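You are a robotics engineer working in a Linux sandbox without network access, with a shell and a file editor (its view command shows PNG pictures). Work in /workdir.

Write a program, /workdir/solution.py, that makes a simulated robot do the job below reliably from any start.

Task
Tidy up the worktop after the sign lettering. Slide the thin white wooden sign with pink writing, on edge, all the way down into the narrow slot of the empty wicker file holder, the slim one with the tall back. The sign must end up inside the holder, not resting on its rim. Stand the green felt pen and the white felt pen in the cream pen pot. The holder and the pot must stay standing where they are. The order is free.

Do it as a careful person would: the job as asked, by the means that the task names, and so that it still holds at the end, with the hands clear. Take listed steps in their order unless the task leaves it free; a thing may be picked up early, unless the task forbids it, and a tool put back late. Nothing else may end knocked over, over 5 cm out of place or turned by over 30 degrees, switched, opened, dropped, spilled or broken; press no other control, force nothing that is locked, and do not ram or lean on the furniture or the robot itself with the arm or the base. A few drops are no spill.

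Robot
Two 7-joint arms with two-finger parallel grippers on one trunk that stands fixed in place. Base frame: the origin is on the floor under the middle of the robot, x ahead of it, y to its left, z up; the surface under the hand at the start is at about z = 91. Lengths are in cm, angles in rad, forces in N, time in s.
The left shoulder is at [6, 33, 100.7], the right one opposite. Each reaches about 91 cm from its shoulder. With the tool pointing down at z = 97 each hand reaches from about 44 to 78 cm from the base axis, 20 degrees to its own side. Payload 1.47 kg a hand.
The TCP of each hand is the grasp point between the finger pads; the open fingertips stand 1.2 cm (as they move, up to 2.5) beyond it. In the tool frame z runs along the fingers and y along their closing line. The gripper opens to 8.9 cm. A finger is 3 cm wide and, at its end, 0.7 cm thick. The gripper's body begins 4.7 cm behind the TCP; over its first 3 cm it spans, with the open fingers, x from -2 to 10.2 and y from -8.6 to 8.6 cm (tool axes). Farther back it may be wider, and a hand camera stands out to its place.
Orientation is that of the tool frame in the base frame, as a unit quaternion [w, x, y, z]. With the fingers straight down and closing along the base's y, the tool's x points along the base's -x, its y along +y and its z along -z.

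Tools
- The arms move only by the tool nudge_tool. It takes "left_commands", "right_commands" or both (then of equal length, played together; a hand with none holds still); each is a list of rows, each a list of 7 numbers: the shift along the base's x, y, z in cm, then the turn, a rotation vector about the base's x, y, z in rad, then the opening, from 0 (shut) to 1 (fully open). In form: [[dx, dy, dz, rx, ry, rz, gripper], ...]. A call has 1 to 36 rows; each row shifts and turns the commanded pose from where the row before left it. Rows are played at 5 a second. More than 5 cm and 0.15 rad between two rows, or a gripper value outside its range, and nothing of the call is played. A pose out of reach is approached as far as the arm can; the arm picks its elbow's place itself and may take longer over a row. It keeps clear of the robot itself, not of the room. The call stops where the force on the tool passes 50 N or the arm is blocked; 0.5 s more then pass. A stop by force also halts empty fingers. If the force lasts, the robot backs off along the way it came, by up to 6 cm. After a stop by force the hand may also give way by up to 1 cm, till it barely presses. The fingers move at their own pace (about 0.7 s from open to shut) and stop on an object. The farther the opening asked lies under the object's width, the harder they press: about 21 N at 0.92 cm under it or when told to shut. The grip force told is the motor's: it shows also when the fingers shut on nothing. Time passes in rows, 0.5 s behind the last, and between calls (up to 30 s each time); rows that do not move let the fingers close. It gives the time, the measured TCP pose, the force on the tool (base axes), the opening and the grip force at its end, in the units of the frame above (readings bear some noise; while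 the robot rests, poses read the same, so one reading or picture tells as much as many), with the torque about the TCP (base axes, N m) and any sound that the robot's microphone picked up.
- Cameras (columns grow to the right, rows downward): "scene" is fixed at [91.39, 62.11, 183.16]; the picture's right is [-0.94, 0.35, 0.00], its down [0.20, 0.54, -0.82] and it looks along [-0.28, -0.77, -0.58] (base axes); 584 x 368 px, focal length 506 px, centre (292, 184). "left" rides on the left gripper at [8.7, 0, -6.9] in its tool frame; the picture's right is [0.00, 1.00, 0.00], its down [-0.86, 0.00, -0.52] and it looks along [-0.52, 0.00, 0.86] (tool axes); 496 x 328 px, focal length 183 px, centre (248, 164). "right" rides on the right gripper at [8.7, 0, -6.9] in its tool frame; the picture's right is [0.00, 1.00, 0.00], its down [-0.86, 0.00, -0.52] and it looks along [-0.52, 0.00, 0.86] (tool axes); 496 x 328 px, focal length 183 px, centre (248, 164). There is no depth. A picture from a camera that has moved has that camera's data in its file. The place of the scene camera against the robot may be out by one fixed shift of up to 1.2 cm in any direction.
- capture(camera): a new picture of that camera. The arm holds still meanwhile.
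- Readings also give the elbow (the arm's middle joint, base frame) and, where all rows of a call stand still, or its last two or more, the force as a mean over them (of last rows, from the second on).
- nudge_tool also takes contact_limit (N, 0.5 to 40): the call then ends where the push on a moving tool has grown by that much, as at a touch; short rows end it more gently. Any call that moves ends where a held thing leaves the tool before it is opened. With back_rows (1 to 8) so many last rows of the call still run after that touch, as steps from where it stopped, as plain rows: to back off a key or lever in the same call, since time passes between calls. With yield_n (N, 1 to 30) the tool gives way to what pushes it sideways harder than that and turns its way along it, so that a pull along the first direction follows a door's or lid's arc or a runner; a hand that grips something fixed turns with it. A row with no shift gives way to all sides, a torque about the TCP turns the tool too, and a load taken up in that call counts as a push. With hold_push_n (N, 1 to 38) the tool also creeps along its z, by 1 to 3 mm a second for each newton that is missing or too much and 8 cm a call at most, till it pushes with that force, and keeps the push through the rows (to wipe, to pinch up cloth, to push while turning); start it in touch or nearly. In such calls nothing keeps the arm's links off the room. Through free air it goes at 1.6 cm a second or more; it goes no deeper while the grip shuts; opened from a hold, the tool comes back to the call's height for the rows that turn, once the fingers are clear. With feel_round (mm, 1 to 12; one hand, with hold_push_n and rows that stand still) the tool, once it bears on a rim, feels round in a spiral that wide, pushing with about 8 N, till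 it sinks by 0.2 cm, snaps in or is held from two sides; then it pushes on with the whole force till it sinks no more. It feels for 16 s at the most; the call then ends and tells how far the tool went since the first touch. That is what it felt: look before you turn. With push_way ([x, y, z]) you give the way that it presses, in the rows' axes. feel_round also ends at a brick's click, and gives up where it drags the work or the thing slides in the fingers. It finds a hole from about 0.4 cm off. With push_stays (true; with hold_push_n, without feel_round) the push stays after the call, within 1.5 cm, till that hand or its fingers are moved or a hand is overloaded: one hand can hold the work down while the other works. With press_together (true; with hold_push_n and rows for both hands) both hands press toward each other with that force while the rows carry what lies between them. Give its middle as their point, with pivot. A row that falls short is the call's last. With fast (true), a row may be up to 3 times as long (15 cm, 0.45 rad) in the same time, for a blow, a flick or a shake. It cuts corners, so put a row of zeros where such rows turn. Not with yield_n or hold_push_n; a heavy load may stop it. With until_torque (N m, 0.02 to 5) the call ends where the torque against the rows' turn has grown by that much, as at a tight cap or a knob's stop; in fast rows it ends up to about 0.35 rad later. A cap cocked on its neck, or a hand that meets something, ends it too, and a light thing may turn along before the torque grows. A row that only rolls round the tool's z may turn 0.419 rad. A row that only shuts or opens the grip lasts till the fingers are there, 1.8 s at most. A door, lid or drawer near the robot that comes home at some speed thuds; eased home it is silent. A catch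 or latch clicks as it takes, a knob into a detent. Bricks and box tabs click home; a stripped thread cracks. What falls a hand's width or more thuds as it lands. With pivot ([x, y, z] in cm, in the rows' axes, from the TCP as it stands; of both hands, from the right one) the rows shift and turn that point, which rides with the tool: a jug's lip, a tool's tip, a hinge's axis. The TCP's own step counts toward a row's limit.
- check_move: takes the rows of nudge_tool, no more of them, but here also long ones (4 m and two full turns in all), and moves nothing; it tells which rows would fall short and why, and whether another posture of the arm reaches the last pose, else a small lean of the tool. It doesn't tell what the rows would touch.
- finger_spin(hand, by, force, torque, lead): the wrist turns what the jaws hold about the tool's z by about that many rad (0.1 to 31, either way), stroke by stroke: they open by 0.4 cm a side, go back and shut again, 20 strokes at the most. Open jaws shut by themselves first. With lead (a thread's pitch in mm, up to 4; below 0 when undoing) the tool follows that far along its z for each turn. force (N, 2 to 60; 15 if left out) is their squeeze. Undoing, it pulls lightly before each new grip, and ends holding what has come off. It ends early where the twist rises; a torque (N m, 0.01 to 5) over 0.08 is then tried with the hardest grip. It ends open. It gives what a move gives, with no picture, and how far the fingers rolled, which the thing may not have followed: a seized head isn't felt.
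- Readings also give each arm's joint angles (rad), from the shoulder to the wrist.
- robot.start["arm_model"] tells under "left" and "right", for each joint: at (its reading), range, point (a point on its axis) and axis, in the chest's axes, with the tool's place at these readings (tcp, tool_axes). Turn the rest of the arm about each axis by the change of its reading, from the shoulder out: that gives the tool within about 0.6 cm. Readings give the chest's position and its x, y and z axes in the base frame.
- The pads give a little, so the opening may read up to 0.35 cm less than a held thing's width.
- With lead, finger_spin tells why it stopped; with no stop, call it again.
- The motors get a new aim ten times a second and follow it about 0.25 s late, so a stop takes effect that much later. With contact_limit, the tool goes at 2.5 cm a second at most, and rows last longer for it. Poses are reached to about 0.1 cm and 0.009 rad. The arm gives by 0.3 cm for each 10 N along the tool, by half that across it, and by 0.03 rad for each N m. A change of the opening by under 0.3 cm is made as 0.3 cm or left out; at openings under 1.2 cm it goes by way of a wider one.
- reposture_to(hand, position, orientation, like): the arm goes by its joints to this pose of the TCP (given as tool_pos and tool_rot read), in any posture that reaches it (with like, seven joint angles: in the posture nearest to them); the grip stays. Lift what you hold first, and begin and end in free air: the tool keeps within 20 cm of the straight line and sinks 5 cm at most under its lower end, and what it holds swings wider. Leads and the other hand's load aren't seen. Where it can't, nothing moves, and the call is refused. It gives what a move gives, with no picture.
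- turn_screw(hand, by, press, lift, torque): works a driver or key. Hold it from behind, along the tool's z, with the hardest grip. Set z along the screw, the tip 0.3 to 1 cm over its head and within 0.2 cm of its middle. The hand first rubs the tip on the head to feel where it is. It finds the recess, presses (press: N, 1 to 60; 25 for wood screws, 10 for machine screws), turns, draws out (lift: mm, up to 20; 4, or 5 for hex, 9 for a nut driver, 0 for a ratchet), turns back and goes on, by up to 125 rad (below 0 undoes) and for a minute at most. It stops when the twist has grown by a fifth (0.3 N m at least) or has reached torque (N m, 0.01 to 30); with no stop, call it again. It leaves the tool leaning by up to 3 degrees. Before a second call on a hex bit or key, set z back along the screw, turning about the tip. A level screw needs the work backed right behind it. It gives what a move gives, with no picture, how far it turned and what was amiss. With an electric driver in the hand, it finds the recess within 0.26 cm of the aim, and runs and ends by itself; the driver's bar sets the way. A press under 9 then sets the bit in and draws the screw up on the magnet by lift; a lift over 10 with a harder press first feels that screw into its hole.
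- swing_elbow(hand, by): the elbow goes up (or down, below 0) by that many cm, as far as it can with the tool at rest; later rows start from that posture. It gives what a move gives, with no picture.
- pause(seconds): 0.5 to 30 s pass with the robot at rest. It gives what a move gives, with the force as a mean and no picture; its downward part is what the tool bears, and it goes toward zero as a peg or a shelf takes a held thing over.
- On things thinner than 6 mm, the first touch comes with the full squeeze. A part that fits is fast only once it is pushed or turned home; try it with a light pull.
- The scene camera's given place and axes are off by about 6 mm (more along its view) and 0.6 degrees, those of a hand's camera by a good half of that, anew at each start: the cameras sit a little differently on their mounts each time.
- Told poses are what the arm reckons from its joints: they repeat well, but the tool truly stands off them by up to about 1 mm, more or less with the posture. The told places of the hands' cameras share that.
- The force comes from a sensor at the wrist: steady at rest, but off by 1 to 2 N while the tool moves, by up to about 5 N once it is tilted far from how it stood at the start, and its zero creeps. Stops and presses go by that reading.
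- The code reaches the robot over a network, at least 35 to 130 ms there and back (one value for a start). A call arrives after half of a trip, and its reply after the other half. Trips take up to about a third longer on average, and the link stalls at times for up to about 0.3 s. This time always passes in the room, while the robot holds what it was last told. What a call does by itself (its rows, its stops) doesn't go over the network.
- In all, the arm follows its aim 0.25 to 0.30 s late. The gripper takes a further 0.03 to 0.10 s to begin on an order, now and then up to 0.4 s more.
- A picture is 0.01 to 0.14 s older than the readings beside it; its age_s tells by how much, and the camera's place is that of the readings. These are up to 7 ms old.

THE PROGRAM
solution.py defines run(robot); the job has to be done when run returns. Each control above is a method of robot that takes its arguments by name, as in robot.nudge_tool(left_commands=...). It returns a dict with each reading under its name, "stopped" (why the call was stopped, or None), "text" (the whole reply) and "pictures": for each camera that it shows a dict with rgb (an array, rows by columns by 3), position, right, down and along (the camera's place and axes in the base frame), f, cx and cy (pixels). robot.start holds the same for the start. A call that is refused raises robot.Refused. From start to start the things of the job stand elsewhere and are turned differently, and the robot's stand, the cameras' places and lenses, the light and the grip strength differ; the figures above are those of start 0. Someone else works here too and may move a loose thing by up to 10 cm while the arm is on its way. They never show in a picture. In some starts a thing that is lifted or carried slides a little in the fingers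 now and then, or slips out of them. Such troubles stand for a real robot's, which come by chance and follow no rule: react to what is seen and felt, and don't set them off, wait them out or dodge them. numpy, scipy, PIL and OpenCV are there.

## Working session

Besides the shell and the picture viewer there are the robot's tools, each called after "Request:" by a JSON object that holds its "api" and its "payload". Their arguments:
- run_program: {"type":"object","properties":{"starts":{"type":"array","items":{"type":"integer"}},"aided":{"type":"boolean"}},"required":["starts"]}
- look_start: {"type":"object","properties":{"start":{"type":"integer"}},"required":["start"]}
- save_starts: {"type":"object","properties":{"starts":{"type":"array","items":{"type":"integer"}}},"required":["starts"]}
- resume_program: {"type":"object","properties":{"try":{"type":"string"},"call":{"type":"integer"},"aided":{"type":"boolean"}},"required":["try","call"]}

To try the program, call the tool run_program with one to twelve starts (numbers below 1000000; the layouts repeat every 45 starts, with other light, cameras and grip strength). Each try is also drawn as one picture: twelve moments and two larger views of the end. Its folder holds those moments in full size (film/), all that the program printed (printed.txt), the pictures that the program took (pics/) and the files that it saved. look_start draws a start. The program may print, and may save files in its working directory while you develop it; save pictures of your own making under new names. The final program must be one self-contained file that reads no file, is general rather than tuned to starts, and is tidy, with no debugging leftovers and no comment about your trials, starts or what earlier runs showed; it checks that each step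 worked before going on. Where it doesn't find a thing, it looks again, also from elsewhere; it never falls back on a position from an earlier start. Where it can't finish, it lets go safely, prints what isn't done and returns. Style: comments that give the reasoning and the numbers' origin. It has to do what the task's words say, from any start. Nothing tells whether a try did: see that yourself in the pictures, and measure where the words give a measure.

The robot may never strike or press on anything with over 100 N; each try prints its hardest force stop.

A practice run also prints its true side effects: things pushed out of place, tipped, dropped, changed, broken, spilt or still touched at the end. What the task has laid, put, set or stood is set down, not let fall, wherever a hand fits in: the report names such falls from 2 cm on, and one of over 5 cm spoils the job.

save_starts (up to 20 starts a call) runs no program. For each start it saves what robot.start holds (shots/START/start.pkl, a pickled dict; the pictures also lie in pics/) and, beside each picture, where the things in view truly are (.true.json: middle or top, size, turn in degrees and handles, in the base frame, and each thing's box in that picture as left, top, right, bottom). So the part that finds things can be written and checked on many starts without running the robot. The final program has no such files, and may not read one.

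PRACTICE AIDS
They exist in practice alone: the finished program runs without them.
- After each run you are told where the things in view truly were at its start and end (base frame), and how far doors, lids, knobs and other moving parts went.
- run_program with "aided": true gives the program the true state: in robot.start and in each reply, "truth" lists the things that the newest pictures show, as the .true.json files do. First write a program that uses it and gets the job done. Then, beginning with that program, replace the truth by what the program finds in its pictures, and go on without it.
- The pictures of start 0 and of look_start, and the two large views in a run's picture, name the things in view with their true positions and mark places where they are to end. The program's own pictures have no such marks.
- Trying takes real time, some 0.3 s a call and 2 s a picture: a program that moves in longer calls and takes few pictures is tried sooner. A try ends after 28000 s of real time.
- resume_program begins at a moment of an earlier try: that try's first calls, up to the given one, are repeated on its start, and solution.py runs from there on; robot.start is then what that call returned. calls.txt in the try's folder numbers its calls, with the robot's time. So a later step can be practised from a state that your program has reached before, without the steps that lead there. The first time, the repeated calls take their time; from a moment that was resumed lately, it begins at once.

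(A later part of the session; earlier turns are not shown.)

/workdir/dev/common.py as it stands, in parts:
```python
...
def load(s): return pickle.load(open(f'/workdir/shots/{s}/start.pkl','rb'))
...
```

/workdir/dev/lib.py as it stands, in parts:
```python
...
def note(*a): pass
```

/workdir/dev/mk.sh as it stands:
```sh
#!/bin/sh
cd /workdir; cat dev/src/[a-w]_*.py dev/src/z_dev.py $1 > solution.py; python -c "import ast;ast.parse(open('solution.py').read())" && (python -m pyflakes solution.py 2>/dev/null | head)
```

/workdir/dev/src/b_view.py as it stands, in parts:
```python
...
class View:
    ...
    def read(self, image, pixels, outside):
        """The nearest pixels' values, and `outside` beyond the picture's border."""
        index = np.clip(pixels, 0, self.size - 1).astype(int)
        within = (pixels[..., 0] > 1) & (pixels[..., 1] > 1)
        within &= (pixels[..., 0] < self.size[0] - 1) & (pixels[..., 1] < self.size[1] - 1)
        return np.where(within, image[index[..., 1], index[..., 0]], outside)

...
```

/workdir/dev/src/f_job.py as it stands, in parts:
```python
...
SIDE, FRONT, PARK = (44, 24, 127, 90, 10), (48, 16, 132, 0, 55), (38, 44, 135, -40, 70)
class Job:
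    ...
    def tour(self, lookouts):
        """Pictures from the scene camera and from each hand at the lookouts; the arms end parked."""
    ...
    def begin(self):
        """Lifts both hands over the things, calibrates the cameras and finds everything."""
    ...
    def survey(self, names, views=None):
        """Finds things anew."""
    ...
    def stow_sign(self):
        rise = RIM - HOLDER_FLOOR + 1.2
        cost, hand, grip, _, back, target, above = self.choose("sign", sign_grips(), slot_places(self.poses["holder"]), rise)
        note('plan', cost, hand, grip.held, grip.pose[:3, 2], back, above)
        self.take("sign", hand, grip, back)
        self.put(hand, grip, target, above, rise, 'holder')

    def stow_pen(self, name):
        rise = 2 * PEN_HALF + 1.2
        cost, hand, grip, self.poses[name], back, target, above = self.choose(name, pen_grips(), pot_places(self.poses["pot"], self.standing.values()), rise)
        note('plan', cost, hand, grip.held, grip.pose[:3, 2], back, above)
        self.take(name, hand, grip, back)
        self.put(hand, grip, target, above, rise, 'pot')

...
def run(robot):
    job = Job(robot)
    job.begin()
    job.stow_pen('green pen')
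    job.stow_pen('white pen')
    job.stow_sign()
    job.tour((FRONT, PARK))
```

```bash
cd /workdir; cat dev/src/f_job.py dev/src/z_dev.py
```

```text
# ---------------------------------------------------------------- the job

SHAPES = {"holder": HOLDER, "pot": POT, "sign": SIGN, "green pen": PEN, "white pen": PEN}
UPRIGHT = np.eye(4)
# Fallen, the sign lies flat on its writing, or on its back, propped up 12 degrees by the hanger.
FACE_DOWN = shift((0, 4.25, BOARD[Y])) @ turn(X, np.pi / 2)
FACE_UP = shift((0, -4.25, BOARD[Y])) @ turn(X, np.radians(-78))
# For each thing, the ways it can rest and the heights at which to cut through it then.
STANCES = {"holder": [(UPRIGHT, (2, 10, 18, 27))], "pot": [(UPRIGHT, (2, 8))],
           "sign": [(UPRIGHT, (1.5, 4, 7)), (FACE_DOWN, (0.5,)), (FACE_UP, (0.7, 1.3, 1.9))],
           "green pen": [(LYING_PEN, (PEN_RADIUS,))], "white pen": [(LYING_PEN, (PEN_RADIUS,))]}
# Likely slides and turns of a held thing between the pads, in the tool's axes.
IN_HAND = np.array([0.5, 0.1, 0.5, 0.03, 0.2, 0.05])
WORKTOP = box(np.eye(4), (20, -200, 0), (200, 200, TOP))
UNSEEN = box(np.eye(4), (20, -200, 0), (200, 200, TOP + BACK_TOP))  # where anything might stand


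def colour_of(name):
    return name.split()[0] if name.startswith(("green", "red")) else "pale"


def lookout(hand, x, y, z, yaw, pitch):
    """A tool pose `pitch` degrees up from straight down, camera on top; given for the left arm."""
    side = 1 if hand == "left" else -1
    return shift((x, side * y, z)) @ turn(Z, np.radians(side * yaw)) @ turn(Y, np.radians(180 - pitch)) @ turn(Z, np.pi)


# Lookouts high over the things: from the side, from the front, and from where an idle arm waits.
# Their turns differ widely, which the calibration needs.
SIDE, FRONT, PARK = (44, 24, 127, 90, 10), (48, 16, 132, 0, 55), (38, 44, 135, -40, 70)


class Job:
    def __init__(self, robot):
        self.arms = Arms(robot)
        self.poses = {}  # where each thing was last seen
        self.standing = {}  # the pens in the pot
        self.carried = None  # name of the held thing and its pose in the tool's frame
        self.bare = None  # places that are surely bare worktop

    # -------- what is where

    def things(self, without=()):
        known = [(SHAPES[name], pose) for name, pose in self.poses.items() if name not in without]
        return known + [(PEN, pose) for name, pose in self.standing.items() if name not in without]

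    def obstacles(self, hand, without=(), parked=False):
        other = OTHER[hand]
        boxes = arm_boxes(other, self.easiest(other, lookout(other, *PARK))[0] if parked else self.arms.joints(other))
        for shape, pose in self.things(without):
            boxes += thing_boxes(shape, pose)
        return boxes

    def find(self, name, views):
        """Searches the whole worktop for a thing; tells whether it is there."""
        shape, colour, others = SHAPES[name], colour_of(name), self.things([name])
        best, best_share = None, 0.62
        for stance, heights in STANCES[name]:
            for guess in guesses(views, shape, colour, stance, heights, others, 4):
                pose, share, _ = fit(views, shape, colour, guess, others, ON_WORKTOP)
                if share > best_share:
                    best, best_share = pose, share
        note('find', name, best_share, best)
        if best is not None:
            self.poses[name] = best
        return best is not None

    def find_standing(self, colour, count, views):
        """The pens of one colour that stand in the pot, from their ends above the rim."""
        lattice = np.stack(np.meshgrid(*[np.arange(-5, 5, 0.2)] * 2, [0], indexing="ij"), -1).reshape(-1, 3)
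        spots = self.poses["pot"][:3, 3] + lattice
        score = sum(filled(views, colour, spots + (0, 0, z), []) for z in (10.5, 12, 13.5)) / 3
        pens = []
        while len(pens) < count and score.max() > 0.2:
            spot = spots[score.argmax()]
            near = np.linalg.norm(spots - spot, axis=1) < 0.8
            spot = np.average(spots[near], 0, score[near] ** 2)
            pens.append(shift(spot + (0, 0, POT_FLOOR + PEN_HALF)))
            score[np.linalg.norm(spots - spot, axis=1) < 1.3] = 0
        return pens

    def tour(self, lookouts):
        """Pictures from the scene camera and from each hand at the lookouts; the arms end parked."""
        views = []
        for hand in sorted(HANDS, key=lambda h: abs(self.arms.tool(h)[Y, 3])):
            for spot in lookouts:
                try:
                    self.go_to(hand, lookout(hand, *spot))
                    views.append(self.arms.view(hand))
                except Trouble as trouble:
                    print("A lookout is left out:", trouble)
        return views + [self.arms.view("scene")]

    def begin(self):
        """Lifts both hands over the things, calibrates the cameras and finds everything."""
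        arms = self.arms
        views = [arms.view(name, picture) for name, picture in arms.robot.start["pictures"].items()]
        for hand in HANDS:
            arms.straight(hand, shift((0, 0, max(TOP + BACK_TOP + 5 - arms.tool(hand)[Z, 3], 0))) @ arms.tool(hand), 3)
            arms.set_fingers(hand, 0)
        views += self.tour((SIDE, FRONT, PARK))
        self.bare = calibrate(views, arms.mounts)
        self.survey(SHAPES, views)

    def survey(self, names, views=None):
        """Finds things anew."""
        views = views or self.tour((SIDE, FRONT, PARK))
        for name in names:
            self.poses.pop(name, None)
        for name in names:
            self.find(name, views)
        if "pot" in names and "pot" in self.poses:
            for i, pen in enumerate(self.find_standing("red", 2, views)):
                self.standing[f"red pen {i}"] = pen
                note('red', pen)

    def check(self, name, views):
        """Measures a thing again where it stood; if it is not there any more, looks for it and says so."""
        old = self.poses[name]
        pose, share, count = fit(views, SHAPES[name], colour_of(name), old, self.things([name]), ON_WORKTOP / 4)
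        note('check', name, share, count, pose)
        if share < 0.5:
            raise Trouble(f"the {name} is not where it was")
        self.poses[name] = pose

    def check_hold(self, hand, views):
        """Measures how the carried thing sits in the hand."""
        name, in_hand = self.carried
        tool = self.arms.tool(hand)
        pivot = tool @ shift((0, 0, fingertip(self.arms.width(hand)) - 1))
        pose, share, count = fit(views, SHAPES[name], colour_of(name), tool @ in_hand, self.things(), IN_HAND, pivot)
        note('hold', name, share, count, pose, inverse(in_hand) @ inverse(tool) @ pose)
        self.carried = name, inverse(tool) @ pose

    # -------- moving

    def easiest(self, hand, pose):
        q = postures(hand, pose)
        return q[np.argsort(strain(q))]

    def travel(self, hand, goal):
        balls = hand_balls(self.arms.width(hand))
        carrying = self.arms.holding == hand
        if carrying:
            balls = np.vstack([balls, thing_balls(SHAPES[self.carried[0]], self.carried[1])])
        obstacles = self.obstacles(hand) + [WORKTOP if "holder" in self.poses else UNSEEN]
        self.arms.along(hand, route(hand, self.arms.joints(hand), goal, balls, obstacles, carrying))

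    def go_to(self, hand, pose):
        if np.abs(self.arms.tool(hand) - pose).max() > 0.3:
            self.travel(hand, self.easiest(hand, pose)[0])

    def ways(self, poses, grips, rise, without):
        """For each hand and grip, how the arm can hold a thing at the poses, as `visits` tells."""
        found = {}
        for hand in HANDS:
            obstacles = self.obstacles(hand, without, parked=True)
            for grip in grips:
                if ways := visits(hand, np.array(poses) @ grip.pose, rise, hand_balls(grip.gaping), obstacles):
                    found[hand, grip] = ways
        return found

    def choose(self, name, grips, places, rise):
        """The easiest hand, grip, and postures that serve both to take a thing and to put it in a place."""
        pose = self.poses[name]
        alike = [pose] if name == "sign" else [pose, pose @ turn(X, np.pi)]  # a pen is taken at either end
        takes = self.ways(alike, grips, LIFT, [name])
        puts = self.ways([pose for pose, _ in places], {grip for _, grip in takes}, rise, [name])
        options = []
        for hand, grip in takes.keys() & puts.keys():
            for (i, take, risen, back), (j, put, above, _) in itertools.product(takes[hand, grip], puts[hand, grip]):
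                cost = take + put + grip.cost + places[j][1] + 0.15 * np.abs(risen - above).sum()
                options.append((cost, hand, grip, alike[i], back, places[j][0], above))
        if not options:
            raise Trouble(f"no grip serves for the {name}")
        return min(options, key=lambda option: option[0])

    def take(self, name, hand, grip, back):
        arms = self.arms
        self.go_to(OTHER[hand], lookout(OTHER[hand], *PARK))
        arms.set_fingers(hand, grip.gaping)
        self.travel(hand, back)
        self.check(name, [arms.view(camera) for camera in arms.mounts])
        goal = self.poses[name] @ grip.pose
        arms.straight(hand, goal @ shift((0, 0, -3)))
        arms.straight(hand, goal, 0.6)
        arms.set_fingers(hand, 0)
        note('shut', name, arms.width(hand), arms.readings[hand + '_contact_force'])
        if abs(arms.width(hand) - grip.held) > 0.3:
            arms.set_fingers(hand, grip.gaping)
            arms.straight(hand, drawn_back(goal))
            raise Trouble(f"the fingers did not shut on the {name} as they should")
        arms.holding = hand
        self.carried = name, inverse(arms.tool(hand)) @ self.poses.pop(name)
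        arms.straight(hand, shift((0, 0, LIFT)) @ goal, 0.8)

    def put(self, hand, grip, target, above, rise, vessel):
        arms = self.arms
        name = self.carried[0]
        self.travel(hand, above)
        views = [arms.view(camera) for camera in arms.mounts]
        self.check_hold(hand, views)
        old = self.poses[vessel]
        self.poses[name] = arms.tool(hand) @ self.carried[1]
        self.check(vessel, views)
        del self.poses[name]
        target = self.poses[vessel] @ inverse(old) @ target if vessel == 'holder' else target
        goal = target @ inverse(self.carried[1])
        arms.straight(hand, shift((0, 0, rise)) @ goal, 0.8)
        early = arms.straight(hand, shift((0, 0, 0.7)) @ goal, 0.5, 2.0)
        touched = early or arms.straight(hand, shift((0, 0, -0.6)) @ goal, 0.12, 1.5)
        note('down', name, early, touched, arms.tool(hand)[:3, 3] - goal[:3, 3], arms.readings[hand + '_contact_force'], arms.tool(hand) @ self.carried[1])
        (self.standing if vessel == 'pot' else self.poses)[name] = arms.tool(hand) @ self.carried[1]
        arms.holding = self.carried = None
        arms.set_fingers(hand, grip.gaping)
        arms.straight(hand, drawn_back(arms.tool(hand)), 0.8)
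        arms.view(hand); arms.view('scene')
        note('left', name)

    def stow_sign(self):
        rise = RIM - HOLDER_FLOOR + 1.2
        cost, hand, grip, _, back, target, above = self.choose("sign", sign_grips(), slot_places(self.poses["holder"]), rise)
        note('plan', cost, hand, grip.held, grip.pose[:3, 2], back, above)
        self.take("sign", hand, grip, back)
        self.put(hand, grip, target, above, rise, 'holder')

    def stow_pen(self, name):
        rise = 2 * PEN_HALF + 1.2
        cost, hand, grip, self.poses[name], back, target, above = self.choose(name, pen_grips(), pot_places(self.poses["pot"], self.standing.values()), rise)
        note('plan', cost, hand, grip.held, grip.pose[:3, 2], back, above)
        self.take(name, hand, grip, back)
        self.put(hand, grip, target, above, rise, 'pot')

LIFT = 5.0

def run(robot):
    job = Job(robot)
    job.begin()
    job.stow_pen('green pen')
    job.stow_pen('white pen')
    job.stow_sign()
    job.tour((FRONT, PARK))


# ---- development harness (not part of the final program)
import pickle, time, traceback
np.set_printoptions(precision=2, suppress=True, linewidth=220)
_S = {'truth': [], 't': 0, 'log': [], 'calls': 0, 'st': None}
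def _fmt(a):
    if isinstance(a, np.ndarray) and a.shape == (4, 4):
        return f"<{a[:3,3]} x{a[:3,0]} z{a[:3,2]}>"
    return f"{a:.2f}" if isinstance(a, float) else str(a)
def _tr(kind):
    return [f"{t['centre']} y{t['yaw']} t{t['tilt']}" for t in _S['truth'] if t['name'] == kind and 'centre' in t]
def note(*a):
    line = f"[{_S['calls']}|{_S['t']:.0f}] " + ' '.join(_fmt(x) for x in a)
    if len(a) > 1 and isinstance(a[1], str) and _S['truth']:
        kind = {'sign': 'wooden plaque', 'holder': 'leaflet basket', 'pot': 'pen pot'}.get(a[1], 'felt pen')
        P = [x for x in a if isinstance(x, np.ndarray) and x.shape == (4, 4)]
        T = [t for t in _S['truth'] if t['name'] == kind and 'centre' in t]
        if P and T:
            c = place(P[0], [{'sign': (0, 1.675, 7.66), 'holder': (0, 0, 14.8), 'pot': (0, 0, 5)}.get(a[1], (0, 0, 0))])[0]
            t = min(T, key=lambda t: np.linalg.norm(c - t['centre']))
            line += f"  ERR {c - t['centre']} true yaw {t['yaw']} tilt {t['tilt']}"
        elif T: line += f"  TRUE {_tr(kind)}"
    print(line, flush=True)
class _Proxy:
    def __init__(s, r): s._r = r; s.start = r.start; s.Refused = r.Refused; _S['st'] = r.start; _S['truth'] = r.start.get('truth', [])
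    def __getattr__(s, n):
        def f(**k):
            _S['calls'] += 1
            out = getattr(s._r, n)(**k)
            _S['truth'] = out.get('truth', _S['truth']); _S['t'] = out.get('t', _S['t'])
            if n == 'capture': _keep(k['camera'], out['pictures'][k['camera']])
            elif 't' in out:
                _S['st'] = out
                if out.get('stopped'): print('   stopped:', out['stopped'][:110])
            return out
        return f
def _keep(name, pic):
    _S['log'].append(dict(name=name, pic=pic, truth=_S['truth'], call=_S['calls'], st={k: v for k, v in _S['st'].items() if k not in ('pictures', 'arm_model', 'truth', 'text')}))
_run = run
def run(robot):
    p = _Proxy(robot); t = time.process_time()
    for c, pic in robot.start['pictures'].items(): _keep(c, pic)
    try: _run(p)
    except Exception: print(traceback.format_exc()[-900:])
    finally: pickle.dump(_S['log'], open('log.pkl', 'wb'))
    print('cpu', round(time.process_time() - t), 'pics', len(_S['log']), ' ' * 1500, '.')
```

```bash
cd /workdir; sh dev/mk.sh; cat dev/lib.py dev/layouts.py dev/t13.py dev/showlog.py dev/common.py; ls runs
```

```text
import sys,glob,time; sys.path.insert(0,'/workdir/dev')
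from common import truth,load,grid,pickle,Image
for _f in sorted(glob.glob('/workdir/dev/src/[a-w]_*.py')): exec(compile(open(_f).read(),_f,'exec'))
np.set_printoptions(precision=2,suppress=True,linewidth=200)
def rballs(st):
    b=[arm_balls(h,st[h+'_joint angles'],hand_balls(st[h+'_opening'])) for h in HANDS]
    return np.vstack([x[0] for x in b]),np.concatenate([x[1] for x in b])
def views_of(run):
    L=pickle.load(open(run+'/log.pkl','rb')); mounts={c:np.zeros(6) for c in('scene','left','right')}
    return [View(e['name'],e['pic'],mounts,rballs(e['st'])) for e in L],mounts,L
def save(ims,n): Image.fromarray(grid([np.clip(i,0,255).astype(np.uint8) for i in ims],n)).save('/workdir/dev/m.png')
def cached(run):
    import os
    V,M,L=views_of(run); f=run+'/mounts.pkl'
    if os.path.exists(f): M.update(pickle.load(open(f,'rb')))
    else: calibrate(V[:10],M); pickle.dump(M,open(f,'wb'))
    return V,M,L
def xyyaw(T): return np.r_[T[:2,3],np.degrees(np.arctan2(T[1,0],T[0,0]))]
def tpose(t): return shift([t[0],t[1],91])@turn(Z,np.radians(t[2]))
def wrap(a): return (a+180)%360-180
def overlay(v,things,k=2,centre=None,size=(160,120)):
    if centre is None: x0,y0,w,h=0,0,*v.size
    else: u=v.project(np.array(centre,float)); w,h=size; x0,y0=u[0]-w/2,u[1]-h/2
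    im=cv2.warpAffine(v.rgb.astype(np.uint8),np.array([[k,0,-k*x0+(k-1)/2],[0,k,-k*y0+(k-1)/2]],float),(int(w*k),int(h*k)),flags=cv2.INTER_CUBIC)
    for shape,pose in things:
        p,_,_=shape.outline(pose,v.camera()[:3,3])
        for u in (v.project(p)-[x0,y0])*k-.5:
            if abs(u).max()<1e4: cv2.circle(im,tuple((u*16).astype(int)),12,(255,0,255),-1,cv2.LINE_AA,4)
    return im
def note(*a): pass
EXTRA={4:(81.15,-2.13,65.4),11:(90.2,17.05,54.4),21:(78.07,1.27,-98.3),25:(73.1,-39.6,-137.2),26:(88.4,15.55,-82.3),27:(84.2,20.8,-58.5),40:(84.9,2.0,112.1),7:(91.2,29.9,158.)}
def layout(s):
    t=dict(truth(s)); t.setdefault('holder',EXTRA.get(s)); t.setdefault('pot',{15:(74.9,-2.5,0),19:(87.1,-1.25,0)}.get(s))
    w=dict(holder=tpose(t['holder']),pot=tpose(t['pot']),sign=tpose(t['sign'])@shift([0,-1.675,0]))
    for k in(1,-1): w['red%d'%k]=w['pot']@shift([-1.2,1.15*k,7.5])
    a,b=sorted(t['lying'],key=lambda p:p[1])
    w['green']=tpose((a[0],a[1],a[2]+90))@LYING_PEN; w['white']=tpose((b[0],b[1],b[2]+90))@LYING_PEN
    return w
def pose(p,yaw,pitch): return shift(p)@turn(Z,np.radians(yaw))@turn(Y,np.radians(180-pitch))@turn(Z,np.pi)
_Q=postures('left',pose((38,44,135),-40,70)); PARK=_Q[strain(_Q).argmin()]
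exec(open('/workdir/dev/lib.py').read()); exec(open('/workdir/dev/layouts.py').read())
class FR:
    start={'left_joint angles':PARK,'right_joint angles':PARK}
exec(open('/workdir/dev/src/f_job.py').read())
for s in map(int,sys.argv[1:]):
    w=layout(s); j=Job(FR()); j.poses={'holder':w['holder'],'pot':w['pot'],'sign':w['sign'],'green pen':w['green'],'white pen':w['white']}; j.standing={'r1':w['red1'],'r2':w['red-1']}
    out=[]
    for n in('green pen','white pen','sign'):
        t=time.time()
        try:
            if n=='sign': o=j.choose(n,sign_grips(),slot_places(j.poses['holder']),13.6)
            else: o=j.choose(n,pen_grips(),pot_places(j.poses['pot'],j.standing.values()),15.4); j.standing[n]=o[5]; del j.poses[n]
            out.append(f"{n[:5]} {o[0]:.1f} {o[1][0]} w{o[2].held} z{o[2].pose[:3,2]} {time.time()-t:.0f}s")
        except Trouble as e: out.append(f'{n[:5]} NONE')
    print(s,' | '.join(out),flush=True)
import sys; sys.path.insert(0,'/workdir/dev')
from common import *
L=pickle.load(open(sys.argv[1]+'/log.pkl','rb'))
idx=[int(a) for a in sys.argv[2:]] or range(len(L))
ims=[]
for i in idx:
    e=L[i]; im=cv2.resize(e['pic']['rgb'],(496,328)); cv2.putText(im,f"{i} {e['name']}",(5,20),0,.6,(255,255,0),2); ims.append(im)
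Image.fromarray(grid(ims,3)).save('/workdir/dev/m.png')
import json,pickle,numpy as np,cv2,os
from PIL import Image
def load(s): return pickle.load(open(f'/workdir/shots/{s}/start.pkl','rb'))
_T={}
def truth(s):
    """things of layout s (merged over the starts with the same layout)"""
    if s in _T: return _T[s]
    out={'lying':[], 'red':[]}
    for k in range(s%45,1000,45):
        if not os.path.exists(f'/workdir/shots/{k}'): continue
        for c in ['scene','right','left']:
            for t in json.load(open(f'/workdir/shots/{k}/pics/000_{c}.true.json'))['things']:
                p=t.get('centre',t.get('top'))
                if t['name']=='leaflet basket': out['holder']=(p[0],p[1],t['yaw'])
                elif t['name'] in('band pot','pen pot'): out['pot']=(p[0],p[1],t['yaw'])
                elif t['name']=='wooden plaque': out['sign']=(p[0],p[1],t['yaw'])
                elif t['name']=='felt pen':
                    key='lying' if t['tilt']>45 else 'red'
                    e=(p[0],p[1],t['yaw'])
                    if e not in out[key]: out[key].append(e)
    _T[s]=out
    return out
def proj(p,P):
    d=np.asarray(P,float)-np.asarray(p['position'])
    z=d@np.asarray(p['along'])
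    return np.stack([p['cx']+p['f']*(d@np.asarray(p['right']))/z,p['cy']+p['f']*(d@np.asarray(p['down']))/z],-1)
def place(pts,x,y,yaw,z=91.):
    c,s=np.cos(np.radians(yaw)),np.sin(np.radians(yaw))
    return np.asarray(pts,float)@np.array([[c,s,0],[-s,c,0],[0,0,1]])+[x,y,z]
def ray(p,u,v):
    d=np.asarray(p['along'])+(u-p['cx'])/p['f']*np.asarray(p['right'])+(v-p['cy'])/p['f']*np.asarray(p['down'])
    return d/np.linalg.norm(d)
def grid(ims,n):
    ims=list(ims)
    while len(ims)%n: ims.append(ims[0]*0)
    return np.vstack([np.hstack(ims[i:i+n]) for i in range(0,len(ims),n)])
def loadpic(path):
    p=json.load(open(path.replace('.png','.json')))
    for k in('position','right','down','along'): p[k]=np.array(p[k])
    p['rgb']=np.array(Image.open(path).convert('RGB'))
    return p
002_start1
005_start12
008_start78
009_start78
010_start13
010_start14
010_start23
010_start30
010_start32
010_start5
010_start8
011_start23
011_start53
011_start8
012_start103
012_start13
012_start23
012_start58
012_start68
012_start8
013_start26
014_start26
016_start4
017_start0
017_start10
017_start11
017_start16
017_start21
017_start25
017_start26
017_start27
017_start37
017_start40
017_start7
017_start9
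```

Request:
{"api": "run_program", "payload": {"starts": [16], "aided": true}}

```text
start 16: the program ran to its end; ended at 70 s after 54 calls; force stops 0; side effects: none; picture: runs/018_start16/film.png
truly, at the start (base frame, cm): felt pen middle [45.5, -21.0, 91.5], turned 0.0 degrees; band pot top [71.0, -11.7, 91.4], turned -150.0 degrees; felt pen middle [42.0, -17.1, 91.5], turned 0.0 degrees; wooden plaque middle [47.7, 21.5, 98.7], turned 16.0 degrees; leaflet basket top [47.7, 8.8, 91.6], turned 90.0 degrees; leaflet basket middle [47.7, 8.8, 105.8], turned 90.0 degrees; felt pen middle [69.6, -12.5, 98.5], turned -60.0 degrees; felt pen middle [70.2, -10.3, 98.5], turned -60.0 degrees; pen pot middle [71.0, -11.7, 96.0], turned -150.0 degrees
truly, at the end (base frame, cm): felt pen middle [48.0, -14.2, 91.5], turned 0.0 degrees; band pot top [71.0, -11.7, 91.4], turned -150.0 degrees; felt pen middle [42.0, -17.1, 91.5], turned 0.0 degrees; wooden plaque middle [47.7, 21.5, 98.7], turned 16.0 degrees; leaflet basket top [47.7, 8.8, 91.6], turned 90.0 degrees; felt pen middle [69.6, -12.5, 98.5], turned -60.0 degrees; felt pen middle [70.2, -10.3, 98.5], turned -60.0 degrees; pen pot middle [71.0, -11.7, 96.0], turned -150.0 degrees; leaflet basket middle [47.7, 8.8, 105.8], turned 90.0 degrees
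truly, parts that move: peninsula cupboard door turns from 0 (shut) to 88 (open) degrees: 0 at the start, 0 to 0 on the way, 0 at the end
1.]>
[40|48] plan 3.32 right 1.10 [ 0.97  0.   -0.25] [-0.46 -0.29  0.4   2.22  0.39  1.23  1.36] [-0.43  0.67  0.58  1.09  1.04  1.31 -1.53]
[49|62] check green pen 0.81 132 <[ 45.38 -20.85  91.55] x[-0.  0. -1.] z[ 0. -1. -0.]>  ERR [-0.12  0.15  0.05] true yaw 0.0 tilt 89
[52|67] shut green pen 0.00 [-0.1, 0.1, 0.2]  TRUE ['[48.0, -14.2, 91.5] y0.0 t89', '[42.0, -17.1, 91.5] y0.0 t89', '[69.6, -12.5, 98.5] y-60.0 t0', '[70.2, -10.3, 98.5] y-60.0 t0']
Traceback (most recent call last):
  File "solution.py", line 1099, in run
    try: _run(p)
         ~~~~^^^
  File "solution.py", line 1052, in run
    job.stow_pen('green pen')
    ~~~~~~~~~~~~^^^^^^^^^^^^^
  File "solution.py", line 1044, in stow_pen
    self.take(name, hand, grip, back)
    ~~~~~~~~~^^^^^^^^^^^^^^^^^^^^^^^^
  File "solution.py", line 1005, in take
    raise Trouble(f"the fingers did not shut on the {name} as they should")
<run_path>.Trouble: the fingers did not shut on the green pen as they should

cpu 7 pics 13                                                                                                                                                                                                                                                                                                                                                                                                                                                                                                                                                                                                                                                                                                                                                                                                                                                                                                                                                                                                                                                                                                                                                                                                                                                                                                                  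                                                                                                                                                                                                                                            .
```

```bash
cd /workdir; cut -c1-250 runs/018_start16/printed.txt | head -30; cat runs/018_start16/calls.txt | cut -c1-200 | tail -20
```

```text
[40|48] find holder 0.78 <[47.49  8.72 91.  ] x[-0.  1.  0.] z[0. 0. 1.]>
[40|48] find pot 0.93 <[ 70.98 -11.81  91.  ] x[ 1.   -0.02  0.  ] z[0. 0. 1.]>
[40|48] find sign 0.84 <[48.06 19.94 91.  ] x[0.96 0.28 0.  ] z[0. 0. 1.]>  ERR [-0.12  0.05 -0.04] true yaw 16.0 tilt 0
[40|48] find green pen 0.92 <[ 45.37 -20.82  91.55] x[-0.  0. -1.] z[-0.01  1.    0.  ]>  ERR [-0.13  0.18  0.05] true yaw 0.0 tilt 89
[40|48] find white pen 0.95 <[ 41.84 -17.14  91.55] x[-0.  0. -1.] z[-0.  1.  0.]>  ERR [-0.16 -0.04  0.05] true yaw 0.0 tilt 89
[40|48] red <[ 69.59 -12.51  98.5 ] x[1. 0. 0.] z[0. 0. 1.]>
[40|48] red <[ 70.18 -10.44  98.5 ] x[1. 0. 0.] z[0. 0. 1.]>
[40|48] plan 3.32 right 1.10 [ 0.97  0.   -0.25] [-0.46 -0.29  0.4   2.22  0.39  1.23  1.36] [-0.43  0.67  0.58  1.09  1.04  1.31 -1.53]
[49|62] check green pen 0.81 132 <[ 45.38 -20.85  91.55] x[-0.  0. -1.] z[ 0. -1. -0.]>  ERR [-0.12  0.15  0.05] true yaw 0.0 tilt 89
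[52|67] shut green pen 0.00 [-0.1, 0.1, 0.2]  TRUE ['[48.0, -14.2, 91.5] y0.0 t89', '[42.0, -17.1, 91.5] y0.0 t89', '[69.6, -12.5, 98.5] y-60.0 t0', '[70.2, -10.3, 98.5] y-60.0 t0']
Traceback (most recent call last):
  File "solution.py", line 1099, in run
    try: _run(p)
         ~~~~^^^
  File "solution.py", line 1052, in run
    job.stow_pen('green pen')
    ~~~~~~~~~~~~^^^^^^^^^^^^^
  File "solution.py", line 1044, in stow_pen
    self.take(name, hand, grip, back)
    ~~~~~~~~~^^^^^^^^^^^^^^^^^^^^^^^^
  File "solution.py", line 1005, in take
    raise Trouble(f"the fingers did not shut on the {name} as they should")
<run_path>.Trouble: the fingers did not shut on the green pen as they should

cpu 7 pics 13                                                                                                                                                                                                                                             
35 43.1 s capture
36 44.5 s reposture_to
37 46.1 s reposture_to
38 47.5 s reposture_to
39 47.6 s capture
40 47.7 s capture
41 55.5 s nudge_tool
42 56.9 s reposture_to
43 58.2 s reposture_to
44 59.6 s reposture_to
45 61.0 s reposture_to
46 62.4 s reposture_to
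47 62.5 s capture
48 62.6 s capture
49 62.8 s capture
50 64.0 s nudge_tool
51 65.7 s nudge_tool
52 67.1 s nudge_tool
53 68.5 s nudge_tool
54 70.2 s nudge_tool
```

View /workdir/runs/018_start16/film.png

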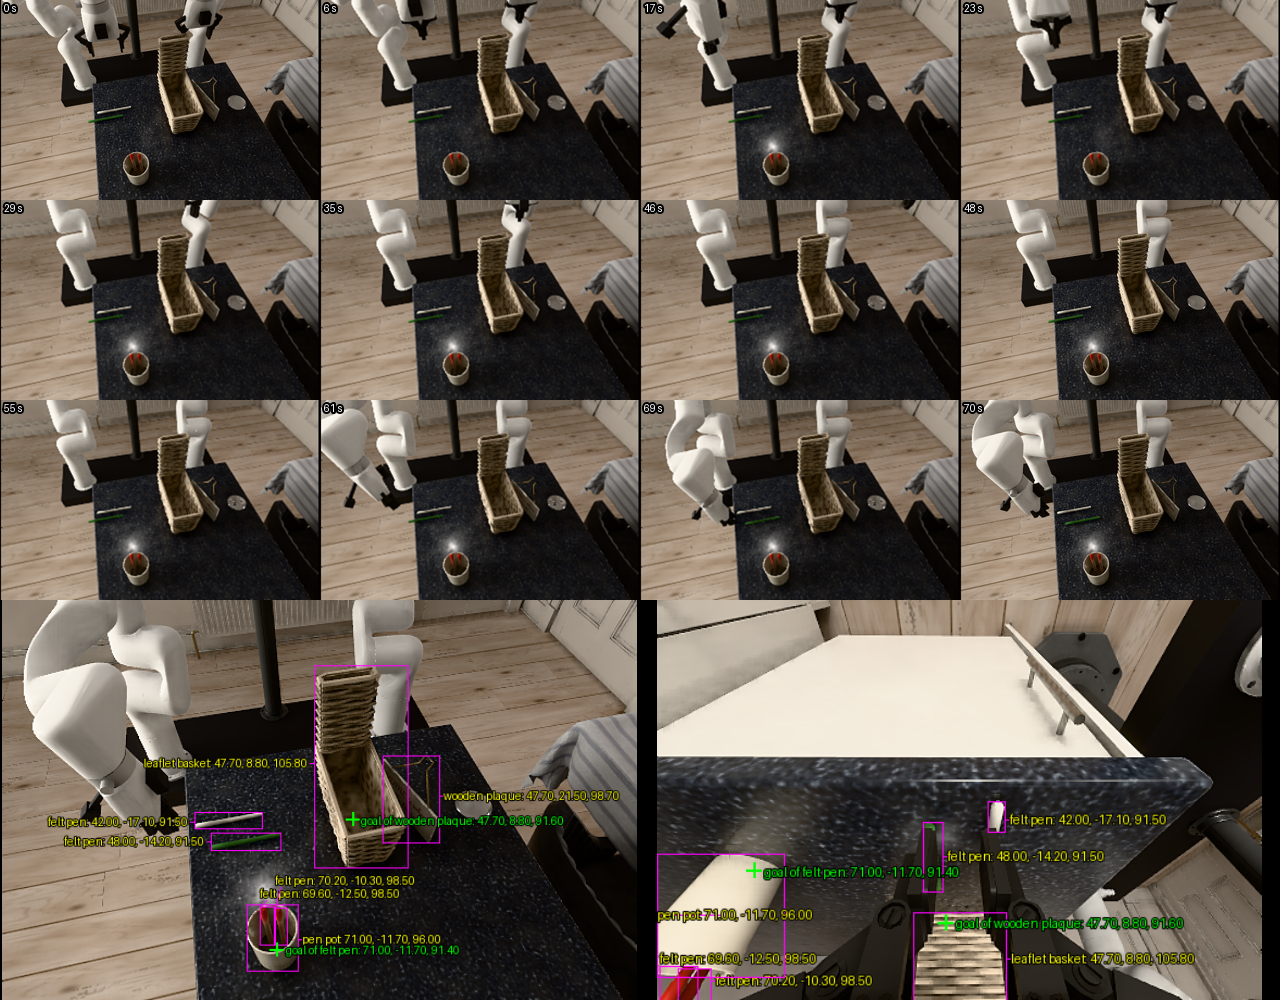

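```bash
cd /workdir; python - <<'E'
p='dev/src/f_job.py'; s=open(p).read()
s=s[:s.index('def run(robot):')]+'''def run(robot):
    job = Job(robot)
    job.begin()
    for name in ('green pen', 'white pen', 'sign'):
        for attempt in range(3):
            try:
                job.stow_sign() if name == 'sign' else job.stow_pen(name)
                break
            except Trouble as trouble:
                note('TROUBLE', trouble)
                job.carried = None
                job.survey([name])
    job.tour((SIDE, FRONT, PARK))
'''
open(p,'w').write(s)
E
sh dev/mk.sh
cat > dev/pr.sh <<'E'
#!/bin/sh
# print the newest run's log for a start
d=$(ls -d /workdir/runs/*_start$1 | tail -1); echo $d; sed 's/  */ /g' $d/printed.txt | grep -v -E "${2:-^NOTHING}" | cut -c1-${3:-210}
E
chmod +x dev/pr.sh
```

```text
(no output)
```

Request:
{"api": "run_program", "payload": {"starts": [16], "aided": true}}

```text
start 16: the program ran to its end; ended at 200 s after 155 calls; force stops 0; side effects: none; picture: runs/019_start16/film.png
truly, at the start (base frame, cm): felt pen middle [45.5, -21.0, 91.5], turned 0.0 degrees; band pot top [71.0, -11.7, 91.4], turned -150.0 degrees; felt pen middle [42.0, -17.1, 91.5], turned 0.0 degrees; wooden plaque middle [47.7, 21.5, 98.7], turned 16.0 degrees; leaflet basket top [47.7, 8.8, 91.6], turned 90.0 degrees; leaflet basket middle [47.7, 8.8, 105.8], turned 90.0 degrees; felt pen middle [69.6, -12.5, 98.5], turned -60.0 degrees; felt pen middle [70.2, -10.3, 98.5], turned -60.0 degrees; pen pot middle [71.0, -11.7, 96.0], turned -150.0 degrees
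truly, at the end (base frame, cm): felt pen middle [73.1, -13.5, 98.5], turned 170.0 degrees; band pot top [71.0, -11.7, 91.4], turned -150.0 degrees; felt pen middle [70.4, -14.5, 98.5], turned -10.0 degrees; wooden plaque middle [48.5, 10.3, 99.3], turned -14.0 degrees
truly, parts that move: peninsula cupboard door turns from 0 (shut) to 88 (open) degrees: 0 at the start, 0 to 0 on the way, 0 at the end
1.] [ 0.17 -0.15  0.07  1.71  0.01  1.58 -1.05] [ 0.43  0.16  0.04  1.11 -0.01  1.87 -1.35]
[107|140] check sign 0.71 287 <[48.11 19.91 91.  ] x[0.96 0.28 0.  ] z[0. 0. 1.]>  ERR [-0.06  0.02 -0.04] true yaw 16.0 tilt 0
[110|144] shut sign 2.72 [0.2, 0.2, 0.8]  TRUE ['[47.7, 21.4, 98.7] y17.0 t0']
[117|150] hold sign 0.62 126 <[ 48.33   8.75 105.21] x[ 0.97 -0.23  0.01] z[-0.01 -0.01  1.  ]> <[ 0.   -0.02  0.05] x[1.   0.01 0.  ] z[-0.   -0.01  1.  ]>  ERR [-0.05  0.03  0.09] true yaw -14.0 tilt 0
[117|150] check holder 0.82 350 <[47.35  8.67 91.  ] x[-0.  1.  0.] z[0. 0. 1.]>  ERR [-0.35 -0.13  0.  ] true yaw 90.0 tilt 0
   stopped: stopped in row 7 (left hand): the force on the tool changed by as much as was asked; the commanded pose now li
[120|159] down sign False True [-0.02 -0.03  0.06] [-0.1, 0.1, 0.5] <[48.08  8.62 91.66] x[ 0.97 -0.24 -0.  ] z[0. 0. 1.]>  ERR [-0.02 -0.04  0.02] true yaw -14.0 tilt 0
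[124|163] left sign  TRUE ['[48.5, 10.3, 99.3] y-14.0 t0']
cpu 11 pics 41                                                                                                                                                                                                                                                                                                                                                                                                                                                                                                                                                                                                                                                                                                                                                                                                                                                                                                                                                                                                                                                                                                                                                                                                                                                                                                                                                                                                                                                                                                                                                              .
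```

```bash
cd /workdir; dev/pr.sh 16 ' red |^\[40' 300
```

```text
/workdir/runs/019_start16
[49|63] check green pen 0.80 132 <[ 45.38 -20.85 91.55] x[-0. 0. -1.] z[ 0. -1. -0.]> ERR [-0.12 0.15 0.05] true yaw 0.0 tilt 89
[52|68] shut green pen 1.08 [0.1, 0.1, -0.1] TRUE ['[45.5, -21.0, 91.5] y0.0 t89', '[42.0, -17.1, 91.5] y0.0 t89', '[69.6, -12.5, 98.5] y-60.0 t0', '[70.2, -10.3, 98.5] y-60.0 t0']
[66|83] hold green pen 0.82 47 <[ 73.07 -13.59 113.94] x[0.18 0.98 0.05] z[ 0.08 -0.06 0.99]> <[-0.1 -0.02 0.1 ] x[ 1. -0. -0.] z[0. 0. 1.]> ERR [ 0.07 -0.09 -0.16] true yaw 170.0 tilt 6
[66|83] check pot 0.78 92 <[ 70.94 -11.77 91. ] x[ 1. -0. 0.] z[0. 0. 1.]> ERR [-0.06 -0.07 0. ] true yaw -150.0 tilt 0
 stopped: stopped in row 9 (right hand): the force on the tool changed by as much as was asked; the commanded pose now l
[69|94] down green pen False True [ 0.04 0.04 -0.09] [0.1, -0.1, 0.6] <[ 73.06 -13.42 98.38] x[0.18 0.98 0.06] z[ 0.09 -0.07 0.99]> ERR [ 0.06 -0.12 -0.12] true yaw 170.0 tilt 7
[73|97] left green pen TRUE ['[73.1, -13.5, 98.5] y170.0 t9', '[42.0, -17.1, 91.5] y0.0 t89', '[69.6, -12.5, 98.5] y-60.0 t0', '[70.2, -10.3, 98.5] y-60.0 t0']
[73|97] plan 4.71 right 1.10 [1. 0. 0.] [-0.2 -0.26 0.67 2.15 0.17 1.2 -1.18] [-0.72 0.63 0.88 1.43 1.23 1.23 -1.86]
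[80|103] check white pen 0.81 97 <[ 41.96 -17.19 91.55] x[ 0. 0. -1.] z[0. 1. 0.]> ERR [-0.04 -0.09 0.05] true yaw 0.0 tilt 89
[83|108] shut white pen 0.91 [0.0, 0.2, -0.2] TRUE ['[73.1, -13.5, 98.5] y170.0 t9', '[42.0, -17.1, 91.6] y0.0 t89', '[69.6, -12.5, 98.5] y-60.0 t0', '[70.2, -10.3, 98.5] y-60.0 t0']
[91|114] hold white pen 0.71 60 <[ 70.46 -14.57 114.02] x[0.17 0.98 0.03] z[-0. -0.03 1. ]> <[-0.1 -0.02 0.11] x[ 1. -0. -0.03] z[0.03 0. 1. ]> ERR [-0.04 -0.07 0.02] true yaw -10.0 tilt 178
[91|114] check pot 0.76 92 <[ 70.97 -11.76 91. ] x[1. 0.01 0. ] z[0. 0. 1.]> ERR [-0.03 -0.06 0. ] true yaw -150.0 tilt 0
 stopped: stopped in row 9 (right hand): the force on the tool changed by as much as was asked; the commanded pose now l
[94|125] down white pen False True [-0.02 -0.05 -0.03] [0.3, 0.0, 1.2] <[ 70.43 -14.58 98.47] x[0.17 0.98 0.05] z[-0.01 -0.05 1. ]> ERR [-0.07 -0.08 -0.03] true yaw -10.0 tilt 176
[98|128] left white pen TRUE ['[73.1, -13.5, 98.5] y170.0 t9', '[70.4, -14.5, 98.5] y-10.0 t176', '[69.6, -12.5, 98.5] y-60.0 t0', '[70.2, -10.3, 98.5] y-60.0 t0']
[98|128] plan 0.60 left 2.70 [ 0. 0. -1.] [ 0.17 -0.15 0.07 1.71 0.01 1.58 -1.05] [ 0.43 0.16 0.04 1.11 -0.01 1.87 -1.35]
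[107|140] check sign 0.71 287 <[48.11 19.91 91. ] x[0.96 0.28 0. ] z[0. 0. 1.]> ERR [-0.06 0.02 -0.04] true yaw 16.0 tilt 0
[110|144] shut sign 2.72 [0.2, 0.2, 0.8] TRUE ['[47.7, 21.4, 98.7] y17.0 t0']
[117|150] hold sign 0.62 126 <[ 48.33 8.75 105.21] x[ 0.97 -0.23 0.01] z[-0.01 -0.01 1. ]> <[ 0. -0.02 0.05] x[1. 0.01 0. ] z[-0. -0.01 1. ]> ERR [-0.05 0.03 0.09] true yaw -14.0 tilt 0
[117|150] check holder 0.82 350 <[47.35 8.67 91. ] x[-0. 1. 0.] z[0. 0. 1.]> ERR [-0.35 -0.13 0. ] true yaw 90.0 tilt 0
 stopped: stopped in row 7 (left hand): the force on the tool changed by as much as was asked; the commanded pose now li
[120|159] down sign False True [-0.02 -0.03 0.06] [-0.1, 0.1, 0.5] <[48.08 8.62 91.66] x[ 0.97 -0.24 -0. ] z[0. 0. 1.]> ERR [-0.02 -0.04 0.02] true yaw -14.0 tilt 0
[124|163] left sign TRUE ['[48.5, 10.3, 99.3] y-14.0 t0']
cpu 11 pics 41 .
```

View /workdir/runs/019_start16/film.png

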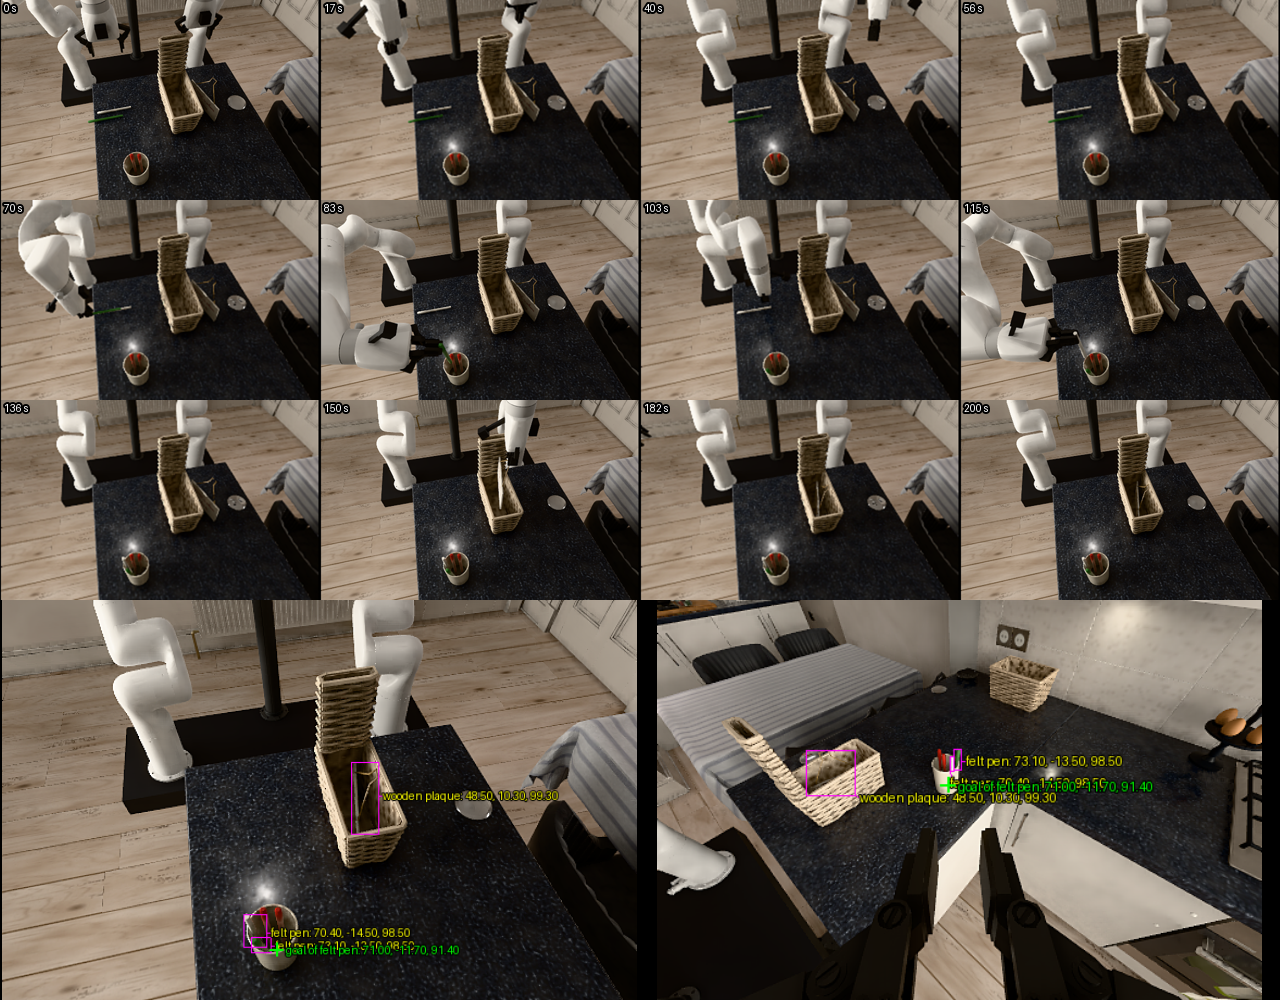

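```bash
cd /workdir; python - <<'E'
import pickle
L=pickle.load(open('runs/019_start16/log.pkl','rb'))
print([(i,e['name'],e['call']) for i,e in enumerate(L)])
E
python dev/showlog.py runs/019_start16 12 15 16 23 24 26 29 32 33
```

```text
[(0, 'scene', 0), (1, 'right', 0), (2, 'left', 0), (3, 'right', 14), (4, 'right', 18), (5, 'right', 22), (6, 'left', 31), (7, 'left', 35), (8, 'left', 39), (9, 'scene', 40), (10, 'scene', 47), (11, 'left', 48), (12, 'right', 49), (13, 'scene', 64), (14, 'left', 65), (15, 'right', 66), (16, 'right', 72), (17, 'scene', 73), (18, 'scene', 78), (19, 'left', 79), (20, 'right', 80), (21, 'scene', 89), (22, 'left', 90), (23, 'right', 91), (24, 'right', 97), (25, 'scene', 98), (26, 'scene', 105), (27, 'left', 106), (28, 'right', 107), (29, 'scene', 115), (30, 'left', 116), (31, 'right', 117), (32, 'left', 123), (33, 'scene', 124), (34, 'left', 131), (35, 'left', 135), (36, 'left', 139), (37, 'right', 146), (38, 'right', 150), (39, 'right', 154), (40, 'scene', 155)]
```

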